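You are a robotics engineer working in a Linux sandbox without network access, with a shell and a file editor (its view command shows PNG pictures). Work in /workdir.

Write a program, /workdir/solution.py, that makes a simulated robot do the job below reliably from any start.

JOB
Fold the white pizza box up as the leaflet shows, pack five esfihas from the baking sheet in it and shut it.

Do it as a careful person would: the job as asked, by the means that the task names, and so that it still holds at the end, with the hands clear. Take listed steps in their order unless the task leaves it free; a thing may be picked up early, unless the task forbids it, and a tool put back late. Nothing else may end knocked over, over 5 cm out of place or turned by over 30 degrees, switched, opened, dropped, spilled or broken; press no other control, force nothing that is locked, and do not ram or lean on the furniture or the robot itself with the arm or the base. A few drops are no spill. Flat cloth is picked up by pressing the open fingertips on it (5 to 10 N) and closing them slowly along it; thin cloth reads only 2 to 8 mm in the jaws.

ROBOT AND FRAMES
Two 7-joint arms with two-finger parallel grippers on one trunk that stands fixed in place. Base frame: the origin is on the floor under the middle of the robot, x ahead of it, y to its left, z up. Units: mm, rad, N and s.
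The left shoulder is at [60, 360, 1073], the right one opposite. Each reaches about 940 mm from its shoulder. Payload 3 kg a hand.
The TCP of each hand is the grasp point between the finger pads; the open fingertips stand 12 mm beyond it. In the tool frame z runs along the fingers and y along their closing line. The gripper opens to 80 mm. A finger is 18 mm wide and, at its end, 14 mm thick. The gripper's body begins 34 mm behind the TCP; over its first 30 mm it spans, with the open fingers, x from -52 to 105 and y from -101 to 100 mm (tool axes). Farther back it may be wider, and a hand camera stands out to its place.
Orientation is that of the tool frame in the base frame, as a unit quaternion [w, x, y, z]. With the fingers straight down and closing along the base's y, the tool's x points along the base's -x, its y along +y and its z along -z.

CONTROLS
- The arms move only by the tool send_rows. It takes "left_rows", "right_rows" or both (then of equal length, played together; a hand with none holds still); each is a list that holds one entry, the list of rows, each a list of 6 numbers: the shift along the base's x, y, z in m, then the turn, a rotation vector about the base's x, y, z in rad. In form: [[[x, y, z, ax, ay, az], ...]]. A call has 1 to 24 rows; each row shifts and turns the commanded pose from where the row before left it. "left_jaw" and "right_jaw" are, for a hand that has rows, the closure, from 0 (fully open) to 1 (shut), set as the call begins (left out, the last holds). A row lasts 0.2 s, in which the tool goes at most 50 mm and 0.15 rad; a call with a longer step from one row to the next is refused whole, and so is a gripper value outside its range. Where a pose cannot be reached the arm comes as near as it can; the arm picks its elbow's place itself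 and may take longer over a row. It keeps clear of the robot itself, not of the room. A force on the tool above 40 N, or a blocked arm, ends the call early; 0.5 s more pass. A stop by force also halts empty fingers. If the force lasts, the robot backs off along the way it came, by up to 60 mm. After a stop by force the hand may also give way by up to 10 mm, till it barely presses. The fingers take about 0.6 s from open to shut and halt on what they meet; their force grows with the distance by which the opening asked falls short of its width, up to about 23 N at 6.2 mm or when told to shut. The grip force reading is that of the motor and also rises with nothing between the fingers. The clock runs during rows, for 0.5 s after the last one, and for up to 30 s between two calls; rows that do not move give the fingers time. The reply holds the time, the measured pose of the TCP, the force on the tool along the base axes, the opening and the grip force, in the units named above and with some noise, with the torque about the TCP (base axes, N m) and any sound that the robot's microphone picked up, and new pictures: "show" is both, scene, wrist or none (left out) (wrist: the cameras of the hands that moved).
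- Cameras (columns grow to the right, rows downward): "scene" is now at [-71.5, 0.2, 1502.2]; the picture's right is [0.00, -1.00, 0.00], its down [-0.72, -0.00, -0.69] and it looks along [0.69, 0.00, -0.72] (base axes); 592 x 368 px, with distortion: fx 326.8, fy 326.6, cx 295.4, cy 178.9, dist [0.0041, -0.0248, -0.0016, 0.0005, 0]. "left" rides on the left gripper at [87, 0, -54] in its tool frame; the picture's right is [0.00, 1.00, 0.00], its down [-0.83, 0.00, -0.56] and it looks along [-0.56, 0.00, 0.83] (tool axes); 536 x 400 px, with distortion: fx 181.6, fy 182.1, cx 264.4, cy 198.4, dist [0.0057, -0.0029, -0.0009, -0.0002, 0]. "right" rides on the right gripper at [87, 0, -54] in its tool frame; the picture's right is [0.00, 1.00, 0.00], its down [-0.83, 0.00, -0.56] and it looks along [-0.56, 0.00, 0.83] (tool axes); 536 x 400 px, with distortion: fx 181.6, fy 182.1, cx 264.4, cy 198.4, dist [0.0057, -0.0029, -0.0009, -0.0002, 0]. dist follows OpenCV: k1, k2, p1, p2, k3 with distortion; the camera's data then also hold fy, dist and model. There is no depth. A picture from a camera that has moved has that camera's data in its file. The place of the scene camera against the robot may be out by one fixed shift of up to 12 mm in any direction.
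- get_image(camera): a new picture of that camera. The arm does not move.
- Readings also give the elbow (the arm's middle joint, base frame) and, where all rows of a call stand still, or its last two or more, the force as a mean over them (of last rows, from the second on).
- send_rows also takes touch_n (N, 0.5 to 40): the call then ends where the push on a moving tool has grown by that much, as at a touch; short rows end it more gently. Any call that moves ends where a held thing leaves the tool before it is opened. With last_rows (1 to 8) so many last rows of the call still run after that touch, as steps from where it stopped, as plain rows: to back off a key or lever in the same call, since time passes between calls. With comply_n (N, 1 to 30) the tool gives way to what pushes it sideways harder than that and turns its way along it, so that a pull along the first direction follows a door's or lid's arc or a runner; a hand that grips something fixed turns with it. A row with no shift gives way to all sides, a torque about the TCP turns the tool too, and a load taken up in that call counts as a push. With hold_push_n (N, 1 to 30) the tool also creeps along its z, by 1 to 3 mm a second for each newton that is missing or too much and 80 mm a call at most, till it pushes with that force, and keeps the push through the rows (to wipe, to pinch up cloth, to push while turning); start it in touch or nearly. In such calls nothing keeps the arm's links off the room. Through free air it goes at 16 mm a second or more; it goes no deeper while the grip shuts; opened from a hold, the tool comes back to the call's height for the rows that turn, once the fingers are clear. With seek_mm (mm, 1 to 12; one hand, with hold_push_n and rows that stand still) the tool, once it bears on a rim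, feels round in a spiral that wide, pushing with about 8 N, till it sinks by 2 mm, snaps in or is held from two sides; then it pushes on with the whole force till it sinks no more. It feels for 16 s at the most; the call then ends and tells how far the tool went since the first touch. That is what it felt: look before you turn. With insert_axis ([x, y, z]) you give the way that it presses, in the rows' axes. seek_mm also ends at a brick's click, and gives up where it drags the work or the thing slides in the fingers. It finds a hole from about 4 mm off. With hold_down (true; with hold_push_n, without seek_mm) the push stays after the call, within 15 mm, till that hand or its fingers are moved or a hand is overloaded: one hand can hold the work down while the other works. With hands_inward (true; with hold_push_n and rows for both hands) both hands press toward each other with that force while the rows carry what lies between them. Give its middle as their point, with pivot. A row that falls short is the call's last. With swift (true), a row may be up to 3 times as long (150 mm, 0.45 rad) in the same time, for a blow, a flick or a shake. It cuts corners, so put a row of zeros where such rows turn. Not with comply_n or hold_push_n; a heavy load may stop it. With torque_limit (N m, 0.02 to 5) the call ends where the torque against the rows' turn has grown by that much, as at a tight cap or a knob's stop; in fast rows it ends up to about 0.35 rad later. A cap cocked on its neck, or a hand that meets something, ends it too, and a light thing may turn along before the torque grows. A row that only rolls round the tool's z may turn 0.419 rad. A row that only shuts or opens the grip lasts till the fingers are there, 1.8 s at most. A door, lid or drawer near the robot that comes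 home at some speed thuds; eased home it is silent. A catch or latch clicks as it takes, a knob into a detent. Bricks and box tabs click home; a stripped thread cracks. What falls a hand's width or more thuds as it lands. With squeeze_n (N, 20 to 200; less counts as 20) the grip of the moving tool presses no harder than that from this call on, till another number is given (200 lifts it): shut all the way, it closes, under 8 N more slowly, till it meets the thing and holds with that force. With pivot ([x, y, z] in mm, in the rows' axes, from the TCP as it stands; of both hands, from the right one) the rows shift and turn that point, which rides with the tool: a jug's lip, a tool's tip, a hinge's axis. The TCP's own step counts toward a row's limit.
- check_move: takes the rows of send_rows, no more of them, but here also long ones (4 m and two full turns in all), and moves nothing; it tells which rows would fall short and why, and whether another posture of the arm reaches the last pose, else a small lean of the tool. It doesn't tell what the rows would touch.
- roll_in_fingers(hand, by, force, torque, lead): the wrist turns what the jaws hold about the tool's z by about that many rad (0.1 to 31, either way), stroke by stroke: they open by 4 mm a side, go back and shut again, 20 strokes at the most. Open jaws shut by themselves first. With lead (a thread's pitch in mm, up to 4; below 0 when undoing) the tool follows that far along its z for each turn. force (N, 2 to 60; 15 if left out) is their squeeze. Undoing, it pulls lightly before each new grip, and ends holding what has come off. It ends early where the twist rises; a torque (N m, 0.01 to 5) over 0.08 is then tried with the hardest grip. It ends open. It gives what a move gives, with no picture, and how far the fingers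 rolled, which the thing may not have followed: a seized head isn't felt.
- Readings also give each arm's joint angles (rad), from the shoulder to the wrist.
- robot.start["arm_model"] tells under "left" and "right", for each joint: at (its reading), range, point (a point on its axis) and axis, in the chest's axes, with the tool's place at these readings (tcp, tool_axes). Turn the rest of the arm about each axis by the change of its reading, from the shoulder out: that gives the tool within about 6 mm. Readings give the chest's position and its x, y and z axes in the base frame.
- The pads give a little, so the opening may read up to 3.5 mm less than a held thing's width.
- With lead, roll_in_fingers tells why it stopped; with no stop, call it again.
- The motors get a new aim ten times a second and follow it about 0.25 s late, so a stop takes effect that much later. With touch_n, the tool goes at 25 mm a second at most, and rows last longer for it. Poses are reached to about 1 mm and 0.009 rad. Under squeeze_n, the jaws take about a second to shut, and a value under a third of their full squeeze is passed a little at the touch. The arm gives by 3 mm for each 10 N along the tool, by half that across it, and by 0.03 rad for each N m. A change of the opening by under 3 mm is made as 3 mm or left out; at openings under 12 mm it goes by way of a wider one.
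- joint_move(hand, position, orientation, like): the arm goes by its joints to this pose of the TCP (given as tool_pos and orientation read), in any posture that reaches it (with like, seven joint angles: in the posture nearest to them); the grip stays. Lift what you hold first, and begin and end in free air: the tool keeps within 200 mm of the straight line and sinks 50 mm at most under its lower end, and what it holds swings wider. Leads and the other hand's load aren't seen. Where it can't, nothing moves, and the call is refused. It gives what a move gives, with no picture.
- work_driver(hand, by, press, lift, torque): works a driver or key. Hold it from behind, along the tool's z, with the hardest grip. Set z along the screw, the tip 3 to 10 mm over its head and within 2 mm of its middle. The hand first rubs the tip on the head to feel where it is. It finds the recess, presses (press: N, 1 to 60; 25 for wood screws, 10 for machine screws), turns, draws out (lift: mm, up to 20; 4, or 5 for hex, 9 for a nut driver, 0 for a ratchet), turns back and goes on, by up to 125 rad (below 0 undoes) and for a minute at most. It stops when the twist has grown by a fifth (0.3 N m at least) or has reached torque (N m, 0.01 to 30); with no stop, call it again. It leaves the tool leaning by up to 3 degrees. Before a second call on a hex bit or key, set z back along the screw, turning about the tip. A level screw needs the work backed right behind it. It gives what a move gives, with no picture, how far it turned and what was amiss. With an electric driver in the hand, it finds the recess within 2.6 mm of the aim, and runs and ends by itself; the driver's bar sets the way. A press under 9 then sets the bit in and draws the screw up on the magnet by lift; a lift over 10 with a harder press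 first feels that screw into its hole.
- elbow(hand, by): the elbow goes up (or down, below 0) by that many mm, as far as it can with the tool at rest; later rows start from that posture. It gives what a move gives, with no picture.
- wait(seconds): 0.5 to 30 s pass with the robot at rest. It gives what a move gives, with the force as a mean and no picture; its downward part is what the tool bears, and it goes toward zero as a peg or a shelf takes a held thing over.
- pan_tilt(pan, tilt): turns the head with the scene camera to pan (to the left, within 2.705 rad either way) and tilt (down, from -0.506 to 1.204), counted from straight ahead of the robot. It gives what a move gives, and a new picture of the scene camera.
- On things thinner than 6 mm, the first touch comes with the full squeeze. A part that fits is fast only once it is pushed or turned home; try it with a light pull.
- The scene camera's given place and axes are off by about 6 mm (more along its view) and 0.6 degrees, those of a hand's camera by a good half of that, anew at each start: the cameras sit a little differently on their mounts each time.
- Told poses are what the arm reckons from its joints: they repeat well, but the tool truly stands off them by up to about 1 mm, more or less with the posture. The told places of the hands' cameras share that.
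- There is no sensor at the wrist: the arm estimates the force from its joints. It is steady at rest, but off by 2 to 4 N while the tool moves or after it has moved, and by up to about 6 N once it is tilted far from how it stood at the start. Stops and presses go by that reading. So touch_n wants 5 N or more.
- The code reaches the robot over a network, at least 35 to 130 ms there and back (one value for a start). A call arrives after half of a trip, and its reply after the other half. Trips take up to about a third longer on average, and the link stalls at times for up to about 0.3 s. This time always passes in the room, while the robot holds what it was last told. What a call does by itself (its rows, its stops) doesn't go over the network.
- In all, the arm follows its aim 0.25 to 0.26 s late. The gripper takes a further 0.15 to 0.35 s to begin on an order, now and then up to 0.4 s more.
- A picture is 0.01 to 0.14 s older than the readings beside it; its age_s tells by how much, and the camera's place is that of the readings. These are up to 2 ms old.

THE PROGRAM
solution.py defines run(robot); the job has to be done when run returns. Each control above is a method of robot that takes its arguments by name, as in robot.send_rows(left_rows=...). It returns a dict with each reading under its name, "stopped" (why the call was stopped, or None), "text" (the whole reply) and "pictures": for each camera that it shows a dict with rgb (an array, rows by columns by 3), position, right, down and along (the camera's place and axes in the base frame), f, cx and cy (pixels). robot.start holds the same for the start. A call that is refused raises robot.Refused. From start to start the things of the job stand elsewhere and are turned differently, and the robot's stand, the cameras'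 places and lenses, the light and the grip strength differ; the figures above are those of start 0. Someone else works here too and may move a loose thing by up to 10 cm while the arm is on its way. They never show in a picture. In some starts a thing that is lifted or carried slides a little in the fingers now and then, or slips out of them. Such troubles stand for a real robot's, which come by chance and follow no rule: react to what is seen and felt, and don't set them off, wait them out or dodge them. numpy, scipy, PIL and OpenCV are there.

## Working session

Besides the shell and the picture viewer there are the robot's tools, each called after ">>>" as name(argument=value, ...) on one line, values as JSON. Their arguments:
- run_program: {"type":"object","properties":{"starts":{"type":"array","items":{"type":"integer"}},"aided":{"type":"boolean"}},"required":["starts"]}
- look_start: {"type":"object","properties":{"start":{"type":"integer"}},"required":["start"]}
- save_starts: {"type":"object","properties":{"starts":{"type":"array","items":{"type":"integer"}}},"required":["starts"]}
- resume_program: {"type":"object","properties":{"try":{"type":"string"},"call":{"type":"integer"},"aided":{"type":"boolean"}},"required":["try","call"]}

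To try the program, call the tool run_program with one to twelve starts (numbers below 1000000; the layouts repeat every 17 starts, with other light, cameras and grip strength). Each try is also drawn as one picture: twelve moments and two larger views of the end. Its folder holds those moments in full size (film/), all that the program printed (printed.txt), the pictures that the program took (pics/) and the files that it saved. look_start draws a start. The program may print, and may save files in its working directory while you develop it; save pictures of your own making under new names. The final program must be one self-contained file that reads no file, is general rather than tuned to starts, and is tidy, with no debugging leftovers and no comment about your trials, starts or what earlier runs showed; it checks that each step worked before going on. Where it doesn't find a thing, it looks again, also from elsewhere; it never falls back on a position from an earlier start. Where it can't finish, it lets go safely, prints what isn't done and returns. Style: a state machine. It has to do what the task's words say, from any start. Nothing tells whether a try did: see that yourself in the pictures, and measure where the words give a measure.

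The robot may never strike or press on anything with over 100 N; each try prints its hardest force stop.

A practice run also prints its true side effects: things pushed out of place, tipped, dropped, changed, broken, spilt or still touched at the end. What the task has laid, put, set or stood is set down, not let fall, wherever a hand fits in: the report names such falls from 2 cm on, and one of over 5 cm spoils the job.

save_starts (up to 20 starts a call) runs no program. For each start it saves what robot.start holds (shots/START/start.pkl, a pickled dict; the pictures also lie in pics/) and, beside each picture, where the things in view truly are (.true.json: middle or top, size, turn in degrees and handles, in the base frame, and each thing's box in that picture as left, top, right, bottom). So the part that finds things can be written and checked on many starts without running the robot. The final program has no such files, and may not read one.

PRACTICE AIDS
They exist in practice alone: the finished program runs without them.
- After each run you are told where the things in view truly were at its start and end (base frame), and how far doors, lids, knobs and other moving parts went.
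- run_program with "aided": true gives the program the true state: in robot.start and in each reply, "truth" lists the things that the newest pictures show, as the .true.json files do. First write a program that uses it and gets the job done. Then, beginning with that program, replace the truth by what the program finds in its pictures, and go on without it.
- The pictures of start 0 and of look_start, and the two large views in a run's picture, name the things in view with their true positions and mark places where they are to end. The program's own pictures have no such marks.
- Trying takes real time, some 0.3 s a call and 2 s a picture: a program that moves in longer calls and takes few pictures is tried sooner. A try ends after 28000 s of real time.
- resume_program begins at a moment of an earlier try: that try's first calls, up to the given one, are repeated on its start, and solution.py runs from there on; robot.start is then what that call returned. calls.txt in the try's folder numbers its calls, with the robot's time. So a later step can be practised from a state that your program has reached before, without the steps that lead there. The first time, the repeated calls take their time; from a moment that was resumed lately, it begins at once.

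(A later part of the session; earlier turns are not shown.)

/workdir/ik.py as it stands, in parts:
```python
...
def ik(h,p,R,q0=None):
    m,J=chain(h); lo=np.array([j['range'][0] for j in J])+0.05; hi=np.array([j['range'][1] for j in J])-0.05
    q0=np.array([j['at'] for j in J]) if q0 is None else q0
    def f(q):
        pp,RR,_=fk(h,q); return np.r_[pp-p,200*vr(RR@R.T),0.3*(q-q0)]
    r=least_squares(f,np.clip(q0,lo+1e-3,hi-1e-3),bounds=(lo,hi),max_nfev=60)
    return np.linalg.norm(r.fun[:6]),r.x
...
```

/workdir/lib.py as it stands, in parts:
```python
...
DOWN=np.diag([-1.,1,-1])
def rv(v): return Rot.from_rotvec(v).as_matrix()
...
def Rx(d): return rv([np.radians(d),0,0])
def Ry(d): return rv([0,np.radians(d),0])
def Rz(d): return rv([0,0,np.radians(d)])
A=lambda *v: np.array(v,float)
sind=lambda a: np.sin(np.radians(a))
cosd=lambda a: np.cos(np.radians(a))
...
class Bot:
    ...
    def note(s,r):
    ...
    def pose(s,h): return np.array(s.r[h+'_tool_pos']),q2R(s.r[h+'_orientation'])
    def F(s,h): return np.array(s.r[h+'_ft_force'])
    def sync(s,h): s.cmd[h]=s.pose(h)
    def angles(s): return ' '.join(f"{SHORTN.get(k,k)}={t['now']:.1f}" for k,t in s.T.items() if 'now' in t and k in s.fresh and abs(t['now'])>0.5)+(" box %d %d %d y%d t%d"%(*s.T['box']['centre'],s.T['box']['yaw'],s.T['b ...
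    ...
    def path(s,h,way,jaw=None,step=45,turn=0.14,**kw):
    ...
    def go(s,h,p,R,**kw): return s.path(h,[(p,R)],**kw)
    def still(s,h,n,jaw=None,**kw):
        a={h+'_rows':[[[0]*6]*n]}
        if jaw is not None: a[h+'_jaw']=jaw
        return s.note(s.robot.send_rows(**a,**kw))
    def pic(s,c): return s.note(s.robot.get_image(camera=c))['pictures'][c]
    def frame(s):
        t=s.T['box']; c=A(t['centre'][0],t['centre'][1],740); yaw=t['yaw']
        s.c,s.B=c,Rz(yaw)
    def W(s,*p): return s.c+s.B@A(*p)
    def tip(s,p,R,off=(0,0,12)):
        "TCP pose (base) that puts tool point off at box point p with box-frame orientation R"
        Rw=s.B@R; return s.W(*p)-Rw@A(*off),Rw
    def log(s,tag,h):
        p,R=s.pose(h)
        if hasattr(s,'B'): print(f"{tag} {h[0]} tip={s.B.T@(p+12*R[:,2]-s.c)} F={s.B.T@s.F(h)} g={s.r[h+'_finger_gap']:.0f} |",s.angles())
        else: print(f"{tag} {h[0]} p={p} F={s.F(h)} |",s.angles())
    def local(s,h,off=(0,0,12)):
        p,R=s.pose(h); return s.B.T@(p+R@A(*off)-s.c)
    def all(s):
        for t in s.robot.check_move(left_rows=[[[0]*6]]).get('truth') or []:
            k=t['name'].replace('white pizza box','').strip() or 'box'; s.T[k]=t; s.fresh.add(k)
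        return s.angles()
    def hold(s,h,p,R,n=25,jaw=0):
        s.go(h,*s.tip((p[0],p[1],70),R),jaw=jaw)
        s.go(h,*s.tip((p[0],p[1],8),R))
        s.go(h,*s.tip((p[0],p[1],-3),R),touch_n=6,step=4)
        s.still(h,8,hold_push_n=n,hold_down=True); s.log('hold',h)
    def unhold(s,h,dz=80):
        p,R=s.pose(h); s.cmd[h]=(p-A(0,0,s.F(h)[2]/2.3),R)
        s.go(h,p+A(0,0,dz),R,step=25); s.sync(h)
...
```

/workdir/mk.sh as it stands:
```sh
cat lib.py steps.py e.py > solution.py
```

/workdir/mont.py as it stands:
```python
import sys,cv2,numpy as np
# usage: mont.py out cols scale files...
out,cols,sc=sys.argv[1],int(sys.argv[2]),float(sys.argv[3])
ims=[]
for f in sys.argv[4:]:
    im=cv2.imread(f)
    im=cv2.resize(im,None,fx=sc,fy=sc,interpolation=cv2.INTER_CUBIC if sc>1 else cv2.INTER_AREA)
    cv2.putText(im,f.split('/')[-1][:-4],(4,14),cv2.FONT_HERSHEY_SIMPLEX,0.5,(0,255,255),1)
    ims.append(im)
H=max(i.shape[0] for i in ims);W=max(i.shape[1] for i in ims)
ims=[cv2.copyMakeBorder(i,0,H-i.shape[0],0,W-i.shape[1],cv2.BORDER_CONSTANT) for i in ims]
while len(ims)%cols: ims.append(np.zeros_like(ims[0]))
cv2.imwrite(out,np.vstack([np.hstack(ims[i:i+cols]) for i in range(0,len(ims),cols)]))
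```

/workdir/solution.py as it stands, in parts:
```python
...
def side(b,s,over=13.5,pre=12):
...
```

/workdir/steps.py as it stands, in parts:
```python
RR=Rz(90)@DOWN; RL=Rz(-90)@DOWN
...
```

>>> run_program(starts=[13], aided=true)

```text
start 13: the program ran to its end; ended at 103 s after 97 calls; force stops 0; side effects: esfiha box is still touched; picture: runs/028_start13/film.png
truly, at the start (base frame, mm): white pizza box middle [590.0, 247.0, 741.0], turned -6.0 degrees; esfiha middle [684.0, -195.0, 753.0], turned 75.0 degrees; white pizza box inside top [590.0, 249.0, 743.0], turned -6.0 degrees; esfiha middle [604.0, -242.0, 753.0], turned 5.0 degrees; esfiha middle [589.0, -78.0, 753.0], turned -75.0 degrees; esfiha middle [596.0, -160.0, 753.0], turned 145.0 degrees; esfiha middle [676.0, -110.0, 753.0], turned -145.0 degrees; white pizza box back wall middle [603.0, 369.0, 741.0], turned to -0.0 degrees (shut 90.0, open 0.0); white pizza box left side middle [473.0, 260.0, 741.0], turned to 0.0 degrees (shut 90.0, open 0.0); baking sheet middle [638.0, -156.0, 745.0], turned 5.0 degrees; white pizza box right side middle [706.0, 234.0, 741.0], turned to 0.0 degrees (shut 90.0, open 0.0); white pizza box left back ear middle [487.0, 381.0, 741.0], turned to 0.0 degrees (shut 90.0, open 0.0); white pizza box front wall middle [576.0, 126.0, 741.0], turned to -0.0 degrees (shut 90.0, open 0.0); white pizza box right back ear middle [719.0, 355.0, 741.0], turned to 0.0 degrees (shut 90.0, open 0.0); white pizza box wall top middle [573.0, 102.0, 741.0], turned to 0.0 degrees (shut 90.0, open 0.0); white pizza box left front ear middle [460.0, 137.0, 741.0], turned to 0.0 degrees (shut 90.0, open 0.0)
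truly, at the end (base frame, mm): white pizza box middle [595.0, 250.0, 741.0], turned -7.0 degrees; esfiha middle [684.0, -195.0, 753.0], turned 75.0 degrees; white pizza box inside top [596.0, 251.0, 743.0], turned -7.0 degrees; esfiha middle [604.0, -242.0, 753.0], turned 5.0 degrees; esfiha middle [589.0, -78.0, 753.0], turned -75.0 degrees; esfiha middle [596.0, -160.0, 753.0], turned 145.0 degrees; esfiha middle [676.0, -110.0, 753.0], turned -145.0 degrees; white pizza box left side middle [479.0, 265.0, 742.0], turned to 0.2 degrees (shut 90.0, open 0.0); white pizza box front wall middle [579.0, 128.0, 741.0], turned to 0.0 degrees (shut 90.0, open 0.0); white pizza box left back ear middle [495.0, 385.0, 742.0], turned to 0.1 degrees (shut 90.0, open 0.0); white pizza box wall top middle [576.0, 105.0, 742.0], turned to -0.0 degrees (shut 90.0, open 0.0); white pizza box right side middle [712.0, 234.0, 741.0], turned to 0.0 degrees (shut 90.0, open 0.0); white pizza box inner wall middle [573.0, 81.0, 742.0], turned to -0.0 degrees (shut 90.0, open 0.0); white pizza box back wall middle [611.0, 371.0, 741.0], turned to 0.0 degrees (shut 90.0, open 0.0); white pizza box right front ear middle [695.0, 112.0, 742.0], turned to 0.0 degrees (shut 90.0, open 0.0); white pizza box left front ear middle [463.0, 142.0, 742.0], turned to 0.0 degrees (shut 90.0, open 0.0)
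truly, parts that move: white pizza box back wall turns from 90 (shut) to 0 (open) degrees: -0 at the start, -0 to -0 on the way, 0 at the end; white pizza box left side turns from 90 (shut) to 0 (open) degrees: 0 at the start, 0 to 11.6 on the way, 0.2 at the end; white pizza box right side turns from 90 (shut) to 0 (open) degrees: 0 at the start, 0 to 0 on the way, 0 at the end; white pizza box left back ear turns from 90 (shut) to 0 (open) degrees: 0 at the start, 0 to 0.1 on the way, 0.1 at the end; white pizza box front wall turns from 90 (shut) to 0 (open) degrees: -0 at the start, -0 to -0 on the way, 0 at the end; white pizza box right back ear turns from 90 (shut) to 0 (open) degrees: 0 at the start, 0 to 0 on the way, 0 at the end; white pizza box wall top turns from 90 (shut) to 0 (open) degrees: 0 at the start, 0 to 0 on the way, -0 at the end; white pizza box left front ear turns from 90 (shut) to 0 (open) degrees: 0 at the start, 0 to 0 on the way, 0 at the end
hold r tip=[  1.2 -42.6   3.1] F=[-4.6 -7.  27.3] g=80 |  box 591 249 741 y-6 t0
lean 3 step 1 pre 8: z 1.0 pr 3.1 F -8.1 1.7 | 3:1.6 (-6.9,-1.3) 9:6.2 (-5.8,-3.7) 17:0.3 (1.3,-1.0) 25:0.3 (1.2,-0.3)  box 593 249 741 y-7 t0
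lean 3 step 2 pre 8: z 1.1 pr 3.0 F -8.5 1.6 | 3:1.7 (-7.1,-1.7) 9:6.4 (-6.3,-3.4) 17:0.2 (0.2,-1.1) 25:0.2 (0.2,-2.1)  box 593 250 741 y-7 t0
lean 3 step 4 pre 8: z 0.9 pr 3.7 F -8.8 0.9 | 3:1.2 (-7.6,-2.0) 9:6.1 (-7.4,-4.3) 17:0.0 (0.6,-1.7) 25:0.0 (1.1,-2.2)  box 594 250 741 y-7 t0
lean 3 step 1 pre 5: z 1.1 pr 2.3 F -5.6 -0.3 | 3:0.8 (-5.5,-1.8) 9:6.0 (-5.2,-3.4) 17:0.6 (-0.8,-2.2) 25:0.6 (-1.3,-1.6) LS=0.6 box 594 250 741 y-7 t0
lean 3 step 1 pre 11: z 0.9 pr 4.6 F -10.1 3.3 | 3:1.1 (-8.0,-0.3) 9:6.1 (-7.8,-2.4) 17:0.0 (0.5,-0.6) 25:0.0 (0.1,-0.8)  box 595 250 741 y-7 t0
lean 3 step 2 pre 8: z 0.7 pr 3.5 F -7.2 -2.5 | 3:0.0 (-6.9,-6.4) 9:4.8 (-6.3,-10.2) 17:11.6 (-7.1,-12.1) 25:0.0 (1.7,-9.4)  box 595 250 741 y-7 t0
lean 6 step 2 pre 8: z 1.8 pr 3.7 F -9.6 1.1 | 3:1.3 (-9.2,-2.3) 9:7.0 (-8.3,-5.0) 17:0.2 (0.1,-2.6) 25:0.2 (0.2,-2.6)  box 595 250 741 y-7 t0
```

```bash
cd /workdir
cat > e.py <<'E'
def run(robot):
    b=Bot(robot); b.frame(); h='left'
    b.go('left',*b.tip((-60,120,150),RL))
    b.hold('right',(0,-45),RR,n=30); b.frame()
    s=-1; U=A(-s,0,0); O=A(s*96.4,50,0); w=41.1
    z0=None
    for mode,step,pre in (('push',2,14),('push',2,11),('pos',3,14),('pos',3,12)):
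        b.frame(); lean=3
        R=Ry(lean*s)@RL; off=(0,40*np.sign((R.T@(-U))[1]),12)
        P=lambda u,z: b.tip(O+U*u+Z*z,R,off)
        f=lambda: b.B.T@b.F(h)
        b.go(h,*P(-w-7,20),jaw=0); b.go(h,*P(-w-7,7))
        b.go(h,*P(-w-7,-4),touch_n=5,step=4); z0=b.local(h,off)[2]
        u=-w-4; b.go(h,*P(u,z0),step=3); f0=f()
        st=lambda: ' %.1f@%.1f,%.1f (%.1f,%.1f)'%(b.T['left side']['now'],(b.local(h,off)-O)@U,b.local(h,off)[2],*(f()-f0)[[0,2]])
        if mode=='push':
            ax=list(b.B@U)
            try: b.still(h,12,hold_push_n=pre,insert_axis=ax)
            except robot.Refused as e: print(e); b.go(h,*P(-w-9,20)); continue
            out=mode+str(pre)+st()
            for i in range(4):
                b.note(robot.send_rows(left_rows=[[[0,0,step/1000,0,0,0]]*2],hold_push_n=pre,insert_axis=ax)); out+=st()
            b.sync(h)
        else:
            for i in range(10):
                u+=3 if -(f()-f0)@U<2.5 else (pre+(f()-f0)@U)/2.2
                b.go(h,*P(u,z0),step=3)
                if -(f()-f0)@U>pre-1: break
            q=b.local(h,off); u0=(q-O)@U; d=u0+w-0.5; pr=u-u0+0.5
            out=mode+str(pre)+st()
            for ts in ((3,),(6,9),(13,17),(21,25)):
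                b.path(h,[P(d-w*cosd(t)+pr+t*0.08,z0+w*sind(t)) for t in ts],step=step); out+=st()
        print(out,b.angles(),b.B.T@b.F('right'))
        b.go(h,*P(-w-9,20)); b.sync(h)
E
./mk.sh
```

```text
(no output)
```

>>> run_program(starts=[13], aided=true)

```text
start 13: the program ran to its end; ended at 63 s after 63 calls; force stops 1, the hardest at 40 N; side effects: esfiha box is still touched; esfiha box left side is still touched; picture: runs/029_start13/film.png
truly, at the start (base frame, mm): white pizza box middle [590.0, 247.0, 741.0], turned -6.0 degrees; esfiha middle [684.0, -195.0, 753.0], turned 75.0 degrees; white pizza box inside top [590.0, 249.0, 743.0], turned -6.0 degrees; esfiha middle [604.0, -242.0, 753.0], turned 5.0 degrees; esfiha middle [589.0, -78.0, 753.0], turned -75.0 degrees; esfiha middle [596.0, -160.0, 753.0], turned 145.0 degrees; esfiha middle [676.0, -110.0, 753.0], turned -145.0 degrees; white pizza box back wall middle [603.0, 369.0, 741.0], turned to -0.0 degrees (shut 90.0, open 0.0); white pizza box left side middle [473.0, 260.0, 741.0], turned to 0.0 degrees (shut 90.0, open 0.0); baking sheet middle [638.0, -156.0, 745.0], turned 5.0 degrees; white pizza box right side middle [706.0, 234.0, 741.0], turned to 0.0 degrees (shut 90.0, open 0.0); white pizza box left back ear middle [487.0, 381.0, 741.0], turned to 0.0 degrees (shut 90.0, open 0.0); white pizza box front wall middle [576.0, 126.0, 741.0], turned to -0.0 degrees (shut 90.0, open 0.0); white pizza box right back ear middle [719.0, 355.0, 741.0], turned to 0.0 degrees (shut 90.0, open 0.0); white pizza box wall top middle [573.0, 102.0, 741.0], turned to 0.0 degrees (shut 90.0, open 0.0); white pizza box left front ear middle [460.0, 137.0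, 741.0], turned to 0.0 degrees (shut 90.0, open 0.0)
truly, at the end (base frame, mm): white pizza box middle [643.0, 234.0, 741.0], turned -11.0 degrees; esfiha middle [684.0, -195.0, 753.0], turned 75.0 degrees; white pizza box inside top [643.0, 236.0, 743.0], turned -11.0 degrees; esfiha middle [604.0, -242.0, 753.0], turned 5.0 degrees; esfiha middle [589.0, -78.0, 753.0], turned -75.0 degrees; esfiha middle [596.0, -160.0, 753.0], turned 145.0 degrees; esfiha middle [676.0, -110.0, 753.0], turned -145.0 degrees; white pizza box left side middle [528.0, 257.0, 742.0], turned to 0.1 degrees (shut 90.0, open 0.0); white pizza box left back ear middle [551.0, 376.0, 742.0], turned to 0.0 degrees (shut 90.0, open 0.0); white pizza box front wall middle [619.0, 114.0, 742.0], turned to 0.0 degrees (shut 90.0, open 0.0); white pizza box left front ear middle [504.0, 135.0, 742.0], turned to 0.0 degrees (shut 90.0, open 0.0); white pizza box wall top middle [615.0, 91.0, 742.0], turned to -0.0 degrees (shut 90.0, open 0.0); white pizza box inner wall middle [610.0, 68.0, 742.0], turned to -0.0 degrees (shut 90.0, open 0.0); white pizza box back wall middle [666.0, 354.0, 741.0], turned to -0.0 degrees (shut 90.0, open 0.0); white pizza box right side middle [758.0, 212.0, 742.0], turned to 0.0 degrees (shut 90.0, open 0.0); white pizza box right front ear middle [734.0, 90.0, 742.0], turned to 0.0 degrees (shut 90.0, open 0.0)
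truly, parts that move: white pizza box back wall turns from 90 (shut) to 0 (open) degrees: -0 at the start, -0 to -0 on the way, -0 at the end; white pizza box left side turns from 90 (shut) to 0 (open) degrees: 0 at the start, 0 to 0.9 on the way, 0.1 at the end; white pizza box right side turns from 90 (shut) to 0 (open) degrees: 0 at the start, 0 to 0 on the way, 0 at the end; white pizza box left back ear turns from 90 (shut) to 0 (open) degrees: 0 at the start, 0 to 0 on the way, 0 at the end; white pizza box front wall turns from 90 (shut) to 0 (open) degrees: -0 at the start, -0 to -0 on the way, 0 at the end; white pizza box right back ear turns from 90 (shut) to 0 (open) degrees: 0 at the start, 0 to 0 on the way, 0 at the end; white pizza box wall top turns from 90 (shut) to 0 (open) degrees: 0 at the start, 0 to 0 on the way, -0 at the end; white pizza box left front ear turns from 90 (shut) to 0 (open) degrees: 0 at the start, 0 to 0 on the way, 0 at the end
hold r tip=[  1.2 -42.3   2.8] F=[-5.4 -6.3 29.8] g=80 |  box 591 249 741 y-6 t0
push14 0.0@-42.4,1.2 (0.0,-0.2) 0.0@-42.3,1.1 (0.3,-0.4) 0.0@-42.0,1.2 (0.2,0.2) 0.3@-41.8,1.0 (0.6,0.2) 0.3@-41.5,1.5 (-0.1,0.6)  box 592 249 741 y-6 t0 [-3.7 -4.5 28.8]
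push11 0.1@-42.4,1.2 (0.4,0.0) 0.2@-41.8,1.4 (1.0,0.0) 0.1@-41.6,1.1 (0.1,0.1) 0.6@-41.6,1.4 (-0.4,-0.3) 0.9@-41.3,1.3 (-0.4,-0.4) LS=0.9 box 592 249 741 y-6 t0 [-3.1 -3.5 28.8]
  STOP left stopped in row 2 (right hand): the force on the tool passed its limit at 40 N (the readings are from after the stop); th
pos14 0.1@-13.5,1.1 (0.3,-2.6) 0.9@-12.9,2.9 (1.4,-3.5) 0.9@-12.2,7.3 (3.5,-3.7) 0.9@-10.0,12.6 (3.0,-2.5) 0.9@-7.6,17.7 (3.8,-3.5) LS=0.9 box 616 239 741 y-11 t0 [1.  0.4 5. ]
pos12 -0.0@-15.1,1.2 (0.6,0.5) 0.1@-14.7,2.8 (0.6,0.0) 0.1@-13.3,7.1 (0.8,0.0) 0.1@-11.8,12.6 (0.5,0.1) 0.1@-9.0,18.2 (0.6,0.3)  box 643 234 742 y-11 t0 [2.  1.4 1.8]
```

```bash
cd /workdir
cat > e.py <<'E'
def run(robot):
    b=Bot(robot); b.frame(); h='left'
    b.go('left',*b.tip((-60,120,150),RL))
    w=41.1
    for s,N,pr,k in ((-1,24,5,0.1),(-1,24,7,0.1),(-1,24,5,0.2),(1,24,5,0.1),(1,24,7,0.1),(1,24,5,0.2)):
        U=A(-s,0,0); O=A(s*96.4,50,0)
        b.frame(); b.hold('right',(0,-45),RR,n=N)
        b.frame(); lean=3; nm='left side' if s<0 else 'right side'
        R=Ry(lean*s)@RL; off=(0,40*np.sign((R.T@(-U))[1]),12)
        P=lambda u,z: b.tip(O+U*u+Z*z,R,off)
        f=lambda: A((b.B.T@b.F(h))@U,0,b.F(h)[2])
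        b.go(h,*P(-w-7,60),jaw=0); b.go(h,*P(-w-7,7))
        b.go(h,*P(-w-7,-4),touch_n=5,step=4); z0=b.local(h,off)[2]
        u=-w-4; b.go(h,*P(u,z0),step=3); f0=f()
        st=lambda: ' %.1f@%.1f,%.1f (%.0f,%.0f|%.0f)'%(b.T[nm]['now'],(b.local(h,off)-O)@U,b.local(h,off)[2],*(f()-f0)[[0,2]],np.linalg.norm(b.F('right')))
        for i in range(6):
            u+=2.5; b.go(h,*P(u,z0),step=3)
            if -(f()-f0)[0]>2.5: break
        d=u+(f()-f0)[0]/3+w
        b.go(h,*P(d-w+pr,z0),step=3)
        out='%d pr%d k%.1f d%.1f'%(s,pr,k,d)+st()
        for ts in ((3,6,9),(13,17),(21,25)):
            b.path(h,[P(d-w*cosd(t)+pr+t*k,z0+w*sind(t)) for t in ts],step=4); out+=st()
        print(out,b.angles())
        b.go(h,*P(-w-9,20)); b.go(h,*P(-w-9,70)); b.unhold('right',30)
E
sed -i "s/hold_down=True); s.log('hold',h)/hold_down=True)/" lib.py; ./mk.sh
```

```text
(no output)
```

>>> run_program(starts=[13], aided=true)

```text
start 13: the program ran to its end; ended at 174 s after 117 calls; force stops 4, the hardest at 44 N; side effects: esfiha box is still touched; picture: runs/030_start13/film.png
truly, at the start (base frame, mm): white pizza box middle [590.0, 247.0, 741.0], turned -6.0 degrees; esfiha middle [684.0, -195.0, 753.0], turned 75.0 degrees; white pizza box inside top [590.0, 249.0, 743.0], turned -6.0 degrees; esfiha middle [604.0, -242.0, 753.0], turned 5.0 degrees; esfiha middle [589.0, -78.0, 753.0], turned -75.0 degrees; esfiha middle [596.0, -160.0, 753.0], turned 145.0 degrees; esfiha middle [676.0, -110.0, 753.0], turned -145.0 degrees; white pizza box back wall middle [603.0, 369.0, 741.0], turned to -0.0 degrees (shut 90.0, open 0.0); white pizza box left side middle [473.0, 260.0, 741.0], turned to 0.0 degrees (shut 90.0, open 0.0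); baking sheet middle [638.0, -156.0, 745.0], turned 5.0 degrees; white pizza box right side middle [706.0, 234.0, 741.0], turned to 0.0 degrees (shut 90.0, open 0.0); white pizza box left back ear middle [487.0, 381.0, 741.0], turned to 0.0 degrees (shut 90.0, open 0.0); white pizza box front wall middle [576.0, 126.0, 741.0], turned to -0.0 degrees (shut 90.0, open 0.0); white pizza box right back ear middle [719.0, 355.0, 741.0], turned to 0.0 degrees (shut 90.0, open 0.0); white pizza box wall top middle [573.0, 102.0, 741.0], turned to 0.0 degrees (shut 90.0, open 0.0); white pizza box left front ear middle [460.0, 137.0, 741.0], turned to 0.0 degrees (shut 90.0, open 0.0)
truly, at the end (base frame, mm): white pizza box middle [616.0, 251.0, 741.0], turned -10.0 degrees; esfiha middle [684.0, -195.0, 753.0], turned 75.0 degrees; white pizza box inside top [616.0, 253.0, 743.0], turned -10.0 degrees; esfiha middle [604.0, -242.0, 753.0], turned 5.0 degrees; esfiha middle [589.0, -78.0, 753.0], turned -75.0 degrees; esfiha middle [596.0, -160.0, 753.0], turned 145.0 degrees; esfiha middle [676.0, -110.0, 753.0], turned -145.0 degrees; white pizza box front wall middle [595.0, 131.0, 742.0], turned to 0.0 degrees (shut 90.0, open 0.0); white pizza box right side middle [731.0, 231.0, 742.0], turned to 0.1 degrees (shut 90.0, open 0.0); white pizza box wall top middle [591.0, 107.0, 742.0], turned to -0.0 degrees (shut 90.0, open 0.0); white pizza box right back ear middle [752.0, 350.0, 742.0], turned to 0.1 degrees (shut 90.0, open 0.0); white pizza box back wall middle [637.0, 371.0, 741.0], turned to 0.0 degrees (shut 90.0, open 0.0); white pizza box inner wall middle [586.0, 84.0, 742.0], turned to -0.0 degrees (shut 90.0, open 0.0); white pizza box left side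 middle [501.0, 271.0, 742.0], turned to 0.1 degrees (shut 90.0, open 0.0); white pizza box left front ear middle [479.0, 149.0, 742.0], turned to 0.0 degrees (shut 90.0, open 0.0); white pizza box right front ear middle [710.0, 109.0, 742.0], turned to 0.0 degrees (shut 90.0, open 0.0)
truly, parts that move: white pizza box back wall turns from 90 (shut) to 0 (open) degrees: -0 at the start, -0 to -0 on the way, 0 at the end; white pizza box left side turns from 90 (shut) to 0 (open) degrees: 0 at the start, 0 to 6.2 on the way, 0.1 at the end; white pizza box right side turns from 90 (shut) to 0 (open) degrees: 0 at the start, 0 to 0.1 on the way, 0.1 at the end; white pizza box left back ear turns from 90 (shut) to 0 (open) degrees: 0 at the start, 0 to 0.2 on the way, 0.2 at the end; white pizza box front wall turns from 90 (shut) to 0 (open) degrees: -0 at the start, -0 to 0.1 on the way, 0 at the end; white pizza box right back ear turns from 90 (shut) to 0 (open) degrees: 0 at the start, 0 to 0.1 on the way, 0.1 at the end; white pizza box wall top turns from 90 (shut) to 0 (open) degrees: 0 at the start, 0 to 0 on the way, -0 at the end; white pizza box left front ear turns from 90 (shut) to 0 (open) degrees: 0 at the start, 0 to 0 on the way, 0 at the end
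1 0.5@-39.7,0.8 (-9,1|23) 6.2@-37.4,4.8 (-8,-4|24) 0.0@-30.3,13.2 (1,-1|25) 0.0@-26.8,17.7 (0,-1|24)  box 609 248 741 y-10 t0
  STOP left stopped in row 3 (right hand): the force on the tool passed its limit at 44 N (the readings are from after the stop) (fo
  STOP left stopped in row 4 (left hand): the force on the tool passed its limit at 40 N (the readings are from after the stop) (han
  SHORT left [-42.9   8.1  -0.3] 
  SHORT left [-40.5   7.7  -0.3] 
  SHORT left [-38.    7.2  -0.3] 
  SHORT left [-35.5   6.8  -0.3] 
  SHORT left [-33.1   6.5  -0.3] 
  SHORT left [-30.6   6.   -0.3] 
  SHORT left [-28.1   5.5  -0.3] 
  SHORT left [-23.2   4.6  -0.3] 
  SHORT left [-21.8   4.4  -6.7] 
  SHORT left [-19.8   4.  -12.3] 
  SHORT left [-17.    3.5 -17.6] 
1 pr5 k0.1 d11.0 0.1@-1.7,38.0 (0,0|3) 0.1@-1.7,38.0 (0,-0|3) 0.1@-1.7,38.0 (0,-0|3) 0.1@-1.7,38.0 (0,-0|3)  box 613 247 741 y-10 t0
  SHORT left [-47.8   9.   17.1] 
  SHORT left [-47.8   9.1 -32.9] 
  SHORT right [  0.    0.1 -29. ] 
  SHORT right [ -0.2   1.7 -65.8] 
  SHORT left [-45.2   7.8 -20.1] 
  SHORT left [-45.1   7.9  33. ] 
  SHORT left [-44.6   7.7  43.3] 
  SHORT left [-41.7   7.2  -0.9] 
  SHORT left [-39.3   6.8  -0.9] 
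  SHORT left [-36.8   6.3  -0.9] 
  SHORT left [-34.2   5.9  -0.9] 
  SHORT left [-31.9   5.5  -0.9] 
  SHORT left [-29.4   5.   -0.9] 
  SHORT left [-26.8   4.6  -0.9] 
  SHORT left [-19.9   3.4  -0.9] 
  SHORT left [-18.6   3.1  -7.3] 
  SHORT left [-16.5   2.8 -12.9] 
  SHORT left [-13.7   2.3 -18.3] 
1 pr7 k0.1 d11.0 0.1@-3.2,40.2 (0,0|24) 0.1@-3.2,40.2 (0,0|24) 0.1@-3.2,40.2 (0,0|24) 0.1@-3.2,40.2 (0,0|24)  box 615 249 741 y-10 t0
  SHORT left [-46.5   8.1  19.3] 
  SHORT left [-46.5   8.1 -30.7] 
  SHORT right [ -1.8  -1.6 -21.7] 
  SHORT right [ -1.7  -2.3 -58.7] 
  SHORT left [-45.3   5.4 -20. ] 
  SHORT left [-44.6   5.6  33.2] 
  SHORT left [-44.7   5.4  44.3] 
  SHORT left [-41.7   4.9  -0.9] 
  SHORT left [-39.3   4.5  -0.9] 
  SHORT left [-36.8   4.   -0.9] 
  SHORT left [-34.2   3.6  -0.9] 
  SHORT left [-31.9   3.3  -0.9] 
  SHORT left [-29.4   2.8  -0.9] 
  SHORT left [-26.9   2.4  -0.9] 
  SHORT left [-22.    1.5  -0.9] 
  SHORT left [-19.8   1.1  -7.3] 
  SHORT left [-16.9   0.6 -12.9] 
  SHORT left [-13.3  -0.  -18.3] 
1 pr5 k0.2 d11.0 0.1@-3.5,41.2 (0,0|23) 0.1@-3.5,41.2 (0,0|23) 0.1@-3.5,41.2 (-0,-0|23) 0.1@-3.5,41.2 (0,0|23)  box 616 251 741 y-10 t0
  SHORT left [-46.6   5.9  20.3] 
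  SHORT left [-46.6   5.9 -29.7] 
  SHORT right [ -0.3   0.  -29.7]
```

```bash
cd /workdir
cat > steps.py <<'E'
RR=Rz(90)@DOWN; RL=Rz(-90)@DOWN
def drag(b,h,p,to):
    R=Rx(20 if h=='right' else -20)@DOWN
    a=b.W(p[0],p[1],0); t=12*R[:,2]
    b.go(h,a+Z*70-t,R,jaw=1); b.go(h,a+Z*14-t,R); b.go(h,a-Z*2-t,R,touch_n=6,step=4)
    q=b.pose(h)[0]-Z*4; b.go(h,q,R)
    q=q+A(to[0]-a[0],to[1]-a[1],0); b.go(h,q,R,step=8); b.go(h,q+Z*60,R)
def gt(b,O,U,R0,th,rt,back=0):
    "hand pose holding the flap hinged at O (inward U) at angle th with its tips rt from the hinge"
    V=np.cross(Z,U); Q=rv(V*np.radians(th-90))
    return b.tip(O+Q@Z*(rt+back),Q@R0)
E
cat > e.py <<'E'
def run(robot):
    b=Bot(robot); b.frame()
    drag(b,'left',(0,70),(492,290)); b.pic('left'); print(b.all()); b.frame()
    b.go('left',A(620,420,980),DOWN)
    h='right'; O=A(-96.4,-20,1.4); U=A(1,0,0)
    p0,R0=b.cmd[h]
    for th in (0,15,30,45):
        way=[gt(b,O,U,RR,60,15,90),gt(b,O,U,RR,th,15,60),gt(b,O,U,RR,th,15)]
        rows=b.rows(h,way,1000,3)
        print(th,robot.check_move(right_rows=[rows])['text'].split('time_s')[0][:300])
    b.path(h,[gt(b,O,U,RR,60,15,90),gt(b,O,U,RR,30,15,60)],jaw=0.5); b.log('pre',h); b.pic('right')
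    b.go(h,*gt(b,O,U,RR,30,15)); b.log('at',h); b.pic('scene')
    b.still(h,5,jaw=1); b.log('shut',h)
    for th in (45,60,75,90,105,115,120):
        b.go(h,*gt(b,O,U,RR,th,15),turn=0.07); b.log('th%d G%.1f/%.0f'%(th,b.r[h+'_finger_gap'],b.r[h+'_gripper_force']),h); print('    ',b.r[h+'_torque'])
    b.go(h,*gt(b,O,U,RR,88,15),turn=0.07); b.log('back',h)
    b.still(h,3,jaw=0.7); b.go(h,*gt(b,O,U,RR,88,15,60)); b.log('free',h); b.pic('scene')
E
./mk.sh
```

```text
(no output)
```

>>> run_program(starts=[13], aided=true)

```text
start 13: the program ran to its end; ended at 33 s after 29 calls; force stops 0; side effects: none; picture: runs/031_start13/film.png
truly, at the start (base frame, mm): white pizza box middle [590.0, 247.0, 741.0], turned -6.0 degrees; esfiha middle [684.0, -195.0, 753.0], turned 75.0 degrees; white pizza box inside top [590.0, 249.0, 743.0], turned -6.0 degrees; esfiha middle [604.0, -242.0, 753.0], turned 5.0 degrees; esfiha middle [589.0, -78.0, 753.0], turned -75.0 degrees; esfiha middle [596.0, -160.0, 753.0], turned 145.0 degrees; esfiha middle [676.0, -110.0, 753.0], turned -145.0 degrees; white pizza box back wall middle [603.0, 369.0, 741.0], turned to -0.0 degrees (shut 90.0, open 0.0); white pizza box left side middle [473.0, 260.0, 741.0], turned to 0.0 degrees (shut 90.0, open 0.0); baking sheet middle [638.0, -156.0, 745.0], turned 5.0 degrees; white pizza box right side middle [706.0, 234.0, 741.0], turned to 0.0 degrees (shut 90.0, open 0.0); white pizza box left back ear middle [487.0, 381.0, 741.0], turned to 0.0 degrees (shut 90.0, open 0.0); white pizza box front wall middle [576.0, 126.0, 741.0], turned to -0.0 degrees (shut 90.0, open 0.0); white pizza box right back ear middle [719.0, 355.0, 741.0], turned to 0.0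 degrees (shut 90.0, open 0.0); white pizza box wall top middle [573.0, 102.0, 741.0], turned to 0.0 degrees (shut 90.0, open 0.0); white pizza box left front ear middle [460.0, 137.0, 741.0], turned to 0.0 degrees (shut 90.0, open 0.0)
truly, at the end (base frame, mm): white pizza box middle [503.0, 224.0, 742.0], turned -2.0 degrees; esfiha middle [684.0, -195.0, 753.0], turned 75.0 degrees; white pizza box inside top [503.0, 226.0, 743.0], turned -2.0 degrees; esfiha middle [604.0, -242.0, 753.0], turned 5.0 degrees; esfiha middle [589.0, -78.0, 753.0], turned -75.0 degrees; esfiha middle [596.0, -160.0, 753.0], turned 145.0 degrees; esfiha middle [676.0, -110.0, 753.0], turned -145.0 degrees; white pizza box left side middle [396.0, 228.0, 760.0], turned to 61.8 degrees (shut 90.0, open 0.0); white pizza box left front ear middle [392.0, 104.0, 760.0], turned to -0.0 degrees (shut 90.0, open 0.0); white pizza box left back ear middle [401.0, 349.0, 759.0], turned to 0.2 degrees (shut 90.0, open 0.0); white pizza box front wall middle [498.0, 102.0, 742.0], turned to 0.2 degrees (shut 90.0, open 0.0); white pizza box wall top middle [498.0, 78.0, 742.0], turned to -0.0 degrees (shut 90.0, open 0.0); white pizza box back wall middle [507.0, 347.0, 742.0], turned to -0.0 degrees (shut 90.0, open 0.0); white pizza box inner wall middle [497.0, 55.0, 742.0], turned to -0.0 degrees (shut 90.0, open 0.0); white pizza box right side middle [620.0, 220.0, 742.0], turned to 0.7 degrees (shut 90.0, open 0.0); white pizza box right lid wing middle [618.0, 463.0, 742.0], turned to 0.1 degrees (shut 90.0, open 0.0)
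truly, parts that move: white pizza box back wall turns from 90 (shut) to 0 (open) degrees: -0 at the start, -0 to 0.2 on the way, -0 at the end; white pizza box left side turns from 90 (shut) to 0 (open) degrees: 0 at the start, -0.3 to 119.2 on the way, 61.8 at the end; white pizza box right side turns from 90 (shut) to 0 (open) degrees: 0 at the start, 0 to 0.7 on the way, 0.7 at the end; white pizza box left back ear turns from 90 (shut) to 0 (open) degrees: 0 at the start, 0 to 0.2 on the way, 0.2 at the end; white pizza box front wall turns from 90 (shut) to 0 (open) degrees: -0 at the start, -0 to 0.2 on the way, 0.2 at the end; white pizza box right back ear turns from 90 (shut) to 0 (open) degrees: 0 at the start, 0 to 0.2 on the way, 0.2 at the end; white pizza box wall top turns from 90 (shut) to 0 (open) degrees: 0 at the start, 0 to 0 on the way, -0 at the end; white pizza box left front ear turns from 90 (shut) to 0 (open) degrees: 0 at the start, 0 to 0 on the way, -0 at the end
 box 498 223 741 y-3 t0
0 right hand would fall short: row 2, 3 (row 2: the arm would meet the robot's body; short by 33.0 mm and 0.332 rad; no clear posture reaches the last pose from here; it does with the tool turned by [0.017, 0.262, 0.0] rad about the base axes)
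15 right hand would fall short: row 2, 3 (row 2: the arm would meet the robot's body; short by 8.0 mm and 0.07 rad; another posture of the arm reaches the last pose)
30 every row is in reach
45 every row is in reach
pre r tip=[-162.   -19.1   38.6] F=[-0.7  0.2  1.9] g=40 |  box 498 223 741 y-3 t0
at r tip=[-110.4  -19.8    8.8] F=[0.2 0.7 3.1] g=40 |  box 503 223 742 y-3 t0
shut r tip=[-109.6  -19.7    9.9] F=[1.7 0.3 6.2] g=4 | LS=20.9 RS=0.7 box 509 224 741 y-2 t0
th45 G4.3/28 r tip=[-107.8  -20.    14.9] F=[ 0.7  0.2 10.2] g=4 | LS=33.7 RS=0.7 box 509 225 741 y-2 t0
     [-0.48, -0.42, -0.43]
th60 G5.1/28 r tip=[-104.7  -19.9   19.1] F=[-1.8 -1.3 12.2] g=5 | LS=45.8 RS=0.7 box 509 225 741 y-2 t0
     [-0.42, -0.51, -0.12]
th75 G5.5/28 r tip=[-100.7  -19.5   23.3] F=[ 0.9 -0.9 17.1] g=6 | LS=58.5 RS=0.7 box 509 225 741 y-2 t0
     [-0.81, -0.19, -0.12]
th90 G5.9/28 r tip=[-95.2 -19.6  26.4] F=[ 0.3 -4.  22.7] g=6 | LS=72.7 RS=0.7 box 509 225 741 y-2 t0
     [-0.62, -0.19, 0.15]
th105 G5.9/28 r tip=[-88.3 -19.   27.9] F=[ 5.9 -3.7 26.3] g=6 | LS=87.9 RS=0.7 box 509 225 741 y-2 t0
     [-0.47, -0.17, 0.21]
th115 G2.7/28 r tip=[-87.6 -18.8  25.1] F=[ 5.7 -0.5 21.8] g=3 | LS=114.2 RS=0.7 box 496 224 741 y-3 t0
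     [-0.08, 0.33, 0.25]
th120 G2.3/28 r tip=[-85.6 -18.6  24.3] F=[ 6.1 -1.2 19.6] g=2 | LS=119.2 RS=0.7 box 496 224 741 y-3 t0
     [-0.07, 0.22, 0.09]
back r tip=[-99.1 -18.7  25.3] F=[-2.8 -4.  19.1] g=2 | LS=99.7 RS=0.7 box 494 224 759 y-3 t11
free r tip=[-99.8 -21.1  76.4] F=[0.5 1.2 0.5] g=25 | LS=61.8 RS=0.7 box 503 224 742 y-2 t0
```

```bash
cd /workdir
ls runs/031_start13/pics; python3 mont.py tmp/m.png 2 0.9 $(ls runs/031_start13/pics/*.png | tail -4)
```

```text
000_left.json
000_left.png
000_right.json
000_right.png
000_scene.json
000_scene.png
008_left.json
008_left.png
017_right.json
017_right.png
019_scene.json
019_scene.png
033_scene.json
033_scene.png
```

View /workdir/tmp/m.png

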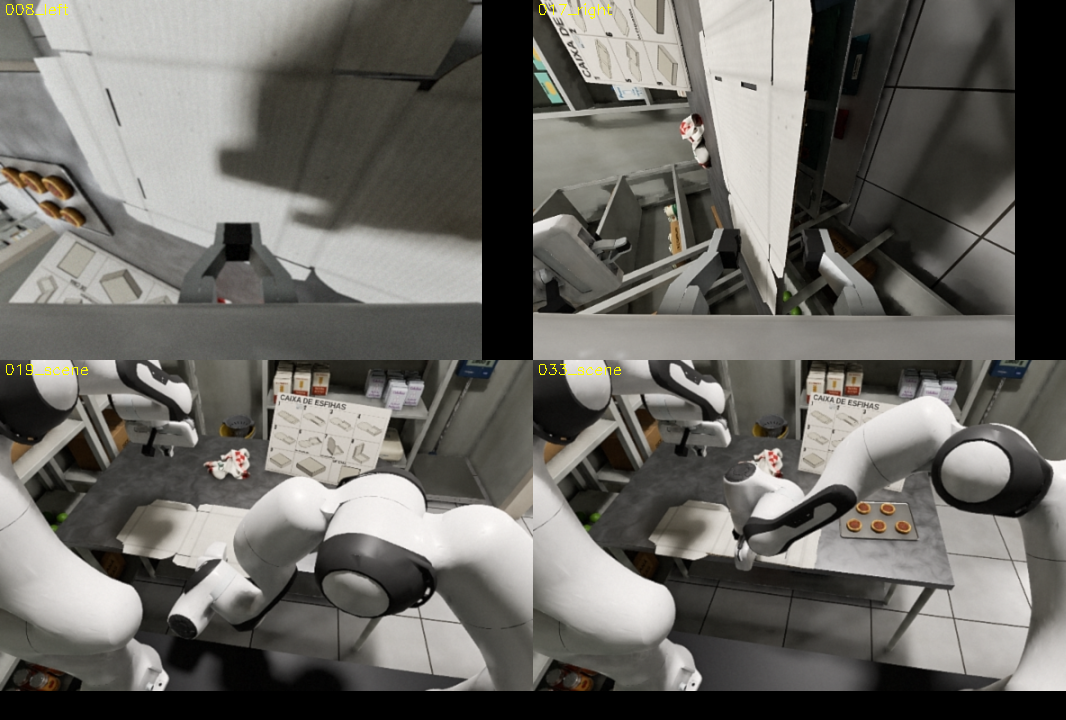

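```bash
cd /workdir && sed -n 7,14p runs/031_start13/calls.txt; cat > e.py <<'E'
def run(robot):
    b=Bot(robot); b.all(); b.frame()
    h='right'; O=A(-96.4,-20,1.4); U=A(1,0,0)
    b.path(h,[gt(b,O,U,RR,60,15,90),gt(b,O,U,RR,35,15,60)],jaw=0.1)
    b.go(h,*gt(b,O,U,RR,35,15)); b.log('at',h)
    b.still(h,5,jaw=1); b.log('shut',h)
    O=O+A(40,0,6)
    b.go(h,*gt(b,O,U,RR,35,15),step=15); b.log('moved',h)
    def to(th,wait=0):
        b.go(h,*gt(b,O,U,RR,th,15),turn=0.1)
        if wait: b.note(robot.wait(seconds=wait))
        return '%d:%.1f/t%d/g%.1f/F%.0f '%(th,b.T['left side']['now'],b.T['box']['tilt'],b.r[h+'_finger_gap'],b.F(h)[2])
    print(to(60),to(22))
    print(to(60,20),to(22))
    print(to(90),to(40))
    print(to(90),to(40))
    print(to(90,20),to(40))
    print(to(120),to(55))
    print(to(120,25),to(55),to(55,20))
    for th in (125,130,135,140):
        print(to(th),end='')
        if b.r['stopped'] or b.F(h)[2]>15: break
    print(to(60))
    b.pic('scene')
E
./mk.sh
```

```text
7 9.2 s get_image
8 9.2 s check_move
9 11.0 s send_rows
10 11.0 s check_move
11 11.1 s check_move
12 11.2 s check_move
13 11.2 s check_move
14 15.0 s send_rows
```

>>> resume_program(try="031_start13", call=9, aided=true)

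```text
start 13: the program ran to its end; ended at 151 s after 29 calls; force stops 0; side effects: esfiha box left side is still touched; picture: runs/032_start13/film.png
truly, at the start (base frame, mm): white pizza box middle [590.0, 247.0, 741.0], turned -6.0 degrees; esfiha middle [684.0, -195.0, 753.0], turned 75.0 degrees; white pizza box inside top [590.0, 249.0, 743.0], turned -6.0 degrees; esfiha middle [604.0, -242.0, 753.0], turned 5.0 degrees; esfiha middle [589.0, -78.0, 753.0], turned -75.0 degrees; esfiha middle [596.0, -160.0, 753.0], turned 145.0 degrees; esfiha middle [676.0, -110.0, 753.0], turned -145.0 degrees; white pizza box back wall middle [603.0, 369.0, 741.0], turned to -0.0 degrees (shut 90.0, open 0.0); white pizza box left side middle [473.0, 260.0, 741.0], turned to 0.0 degrees (shut 90.0, open 0.0); baking sheet middle [638.0, -156.0, 745.0], turned 5.0 degrees; white pizza box right side middle [706.0, 234.0, 741.0], turned to 0.0 degrees (shut 90.0, open 0.0); white pizza box left back ear middle [487.0, 381.0, 741.0], turned to 0.0 degrees (shut 90.0, open 0.0); white pizza box front wall middle [576.0, 126.0, 741.0], turned to -0.0 degrees (shut 90.0, open 0.0); white pizza box right back ear middle [719.0, 355.0, 741.0], turned to 0.0 degrees (shut 90.0, open 0.0); white pizza box wall top middle [573.0, 102.0, 741.0], turned to 0.0 degrees (shut 90.0, open 0.0); white pizza box left front ear middle [460.0, 137.0, 741.0], turned to 0.0 degrees (shut 90.0, open 0.0)
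truly, at the end (base frame, mm): white pizza box middle [529.0, 218.0, 741.0], turned -3.0 degrees; esfiha middle [684.0, -195.0, 753.0], turned 75.0 degrees; white pizza box inside top [529.0, 219.0, 743.0], turned -3.0 degrees; esfiha middle [604.0, -242.0, 753.0], turned 5.0 degrees; esfiha middle [589.0, -78.0, 753.0], turned -75.0 degrees; esfiha middle [596.0, -160.0, 753.0], turned 145.0 degrees; esfiha middle [676.0, -110.0, 753.0], turned -145.0 degrees; white pizza box left side middle [424.0, 222.0, 760.0], turned to 64.6 degrees (shut 90.0, open 0.0); white pizza box left front ear middle [419.0, 99.0, 760.0], turned to -0.0 degrees (shut 90.0, open 0.0); white pizza box left back ear middle [430.0, 344.0, 760.0], turned to 0.1 degrees (shut 90.0, open 0.0); white pizza box front wall middle [524.0, 95.0, 742.0], turned to 0.3 degrees (shut 90.0, open 0.0); white pizza box wall top middle [523.0, 72.0, 742.0], turned to -0.0 degrees (shut 90.0, open 0.0); white pizza box back wall middle [535.0, 340.0, 742.0], turned to 0.1 degrees (shut 90.0, open 0.0); white pizza box inner wall middle [522.0, 48.0, 742.0], turned to -0.0 degrees (shut 90.0, open 0.0); white pizza box right side middle [646.0, 212.0, 742.0], turned to 1.4 degrees (shut 90.0, open 0.0); white pizza box right lid wing middle [648.0, 455.0, 742.0], turned to 0.9 degrees (shut 90.0, open 0.0)
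truly, parts that move: white pizza box back wall turns from 90 (shut) to 0 (open) degrees: -0 at the start, -1 to 0.4 on the way, 0.1 at the end; white pizza box left side turns from 90 (shut) to 0 (open) degrees: 0 at the start, 0 to 125.4 on the way, 64.6 at the end; white pizza box right side turns from 90 (shut) to 0 (open) degrees: 0 at the start, 0 to 2.1 on the way, 1.4 at the end; white pizza box left back ear turns from 90 (shut) to 0 (open) degrees: 0 at the start, 0 to 0.2 on the way, 0.1 at the end; white pizza box front wall turns from 90 (shut) to 0 (open) degrees: -0 at the start, -0 to 0.4 on the way, 0.3 at the end; white pizza box right back ear turns from 90 (shut) to 0 (open) degrees: 0 at the start, 0 to 0.2 on the way, 0.2 at the end; white pizza box wall top turns from 90 (shut) to 0 (open) degrees: 0 at the start, 0 to 0 on the way, -0 at the end; white pizza box left front ear turns from 90 (shut) to 0 (open) degrees: 0 at the start, 0 to 0 on the way, -0 at the end
at r tip=[-109.4  -19.6   10.2] F=[-0.4  1.2  1.8] g=72 |  box 498 223 741 y-3 t0
shut r tip=[-108.   -20.1   11.8] F=[1.  0.8 6.1] g=3 | RS=0.8 LS=31.8 box 504 224 741 y-3 t0
moved r tip=[-68.8 -20.   16.2] F=[1.1 1.3 2.4] g=3 | RS=0.9 LS=32.5 box 543 222 743 y-3 t1
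60:57.9/t1/g2.7/F2  22:20.5/t1/g2.7/F5 
60:58.3/t1/g2.7/F2  22:22.5/t0/g2.7/F5 
90:88.8/t0/g2.7/F4  40:39.9/t0/g2.7/F2 
90:89.1/t0/g2.7/F1  40:40.5/t0/g2.7/F2 
90:89.3/t0/g2.7/F4  40:40.2/t0/g2.7/F4 
120:119.2/t0/g2.7/F3  55:55.4/t0/g2.7/F3 
120:119.7/t0/g2.7/F6  55:55.3/t0/g2.7/F4  55:55.1/t0/g2.7/F3 
125:124.5/t0/g2.7/F4 130:125.4/t1/g2.7/F12   SHORT right [11.1  9.3  8.9] 
135:125.4/t2/g2.7/F25 60:64.6/t0/g2.7/F20
```

```bash
cd /workdir
cat >> steps.py <<'E'
def pushover(b,h,s,y,ang,R,half,r=34):
    U=A(-s,0,0); O=A(s*96.4,y,1.4)
    def P(u,z): return b.tip(O+U*(u-half)+Z*z,R)
    pt=lambda t:(-r*cosd(t)-1.4*sind(t),r*sind(t)-1.4*cosd(t))
    b.go(h,*P(-32,75),jaw=1); b.go(h,*P(-32,27))
    b.path(h,[P(-6,31)]+[P(*pt(t)) for t in (100,115,130,145,ang)],step=10); b.log('over',h)
    for i in range(2):
        e=(b.local(h)-O)[2]-pt(ang)[1]
        p,Rw=b.cmd[h]; b.go(h,p-Z*e*1.1,Rw); b.log('over',h)
    b.path(h,[P(*pt(t)) for t in (140,115,95)]+[P(-20,36),P(-22,80)],step=20); b.log('off',h)
def near_side(b,dx=50):
    h='right'; O=A(-96.4,-30,1.4); U=A(1,0,0)
    b.path(h,[gt(b,O,U,RR,60,18,90),gt(b,O,U,RR,33,18,60)],jaw=0.1)
    b.go(h,*gt(b,O,U,RR,33,18)); b.still(h,5,jaw=1); b.log('shut',h)
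    O=O+A(dx,0,4)
    b.path(h,[gt(b,O,U,RR,t,18) for t in (50,80,100,120)],step=20,turn=0.12); b.log('gt',h)
    b.path(h,[gt(b,O,U,RR,t,18) for t in (100,80,60)],step=20); b.log('gt',h)
    cb=(b.c,b.B); b.all(); b.frame(); new=(b.c,b.B); b.c,b.B=cb
    b.path(h,[gt(b,O,U,RR,t,18) for t in (40,22)],step=20); b.log('tilt',h)
    b.c,b.B=new
def far_side(b):
    h='left'; U=A(-1,0,0); b.all()
    tau=b.T['box']['tilt']; N=A(-96.4,60,5); hinge=lambda t: N+192.8*A(cosd(t),0,sind(t))
    th=tau+25
    b.go(h,*gt(b,hinge(tau),U,RL,th,18,70),jaw=0.1); b.log('pre',h); b.pic('left')
    b.go(h,*gt(b,hinge(tau),U,RL,th,18)); b.log('at',h)
    b.still(h,5,jaw=1); b.log('shut',h)
    b.still('right',3,jaw=0.5); p,R=b.cmd['right']; b.path('right',[(p-50*R[:,2],R),(p+A(-40,-60,110),b.B@DOWN)]); b.log('free',h)
    b.path(h,[gt(b,hinge(tau*(1-k)),U,RL,th+(120-th)*k,18) for k in (.25,.5,.75,1)],step=20,turn=0.12); b.log('gt',h)
    b.path(h,[gt(b,hinge(0)-Z*6,U,RL,t,18) for t in (100,75)]); b.log('gt',h)
E
cat > e.py <<'E'
def run(robot):
    b=Bot(robot); b.all(); b.frame()
    near_side(b); far_side(b)
    b.all(); b.frame()
    pushover(b,'right',-1,0,160,DOWN,9)
    print(b.all()); b.pic('scene')
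E
./mk.sh
```

```text
(no output)
```

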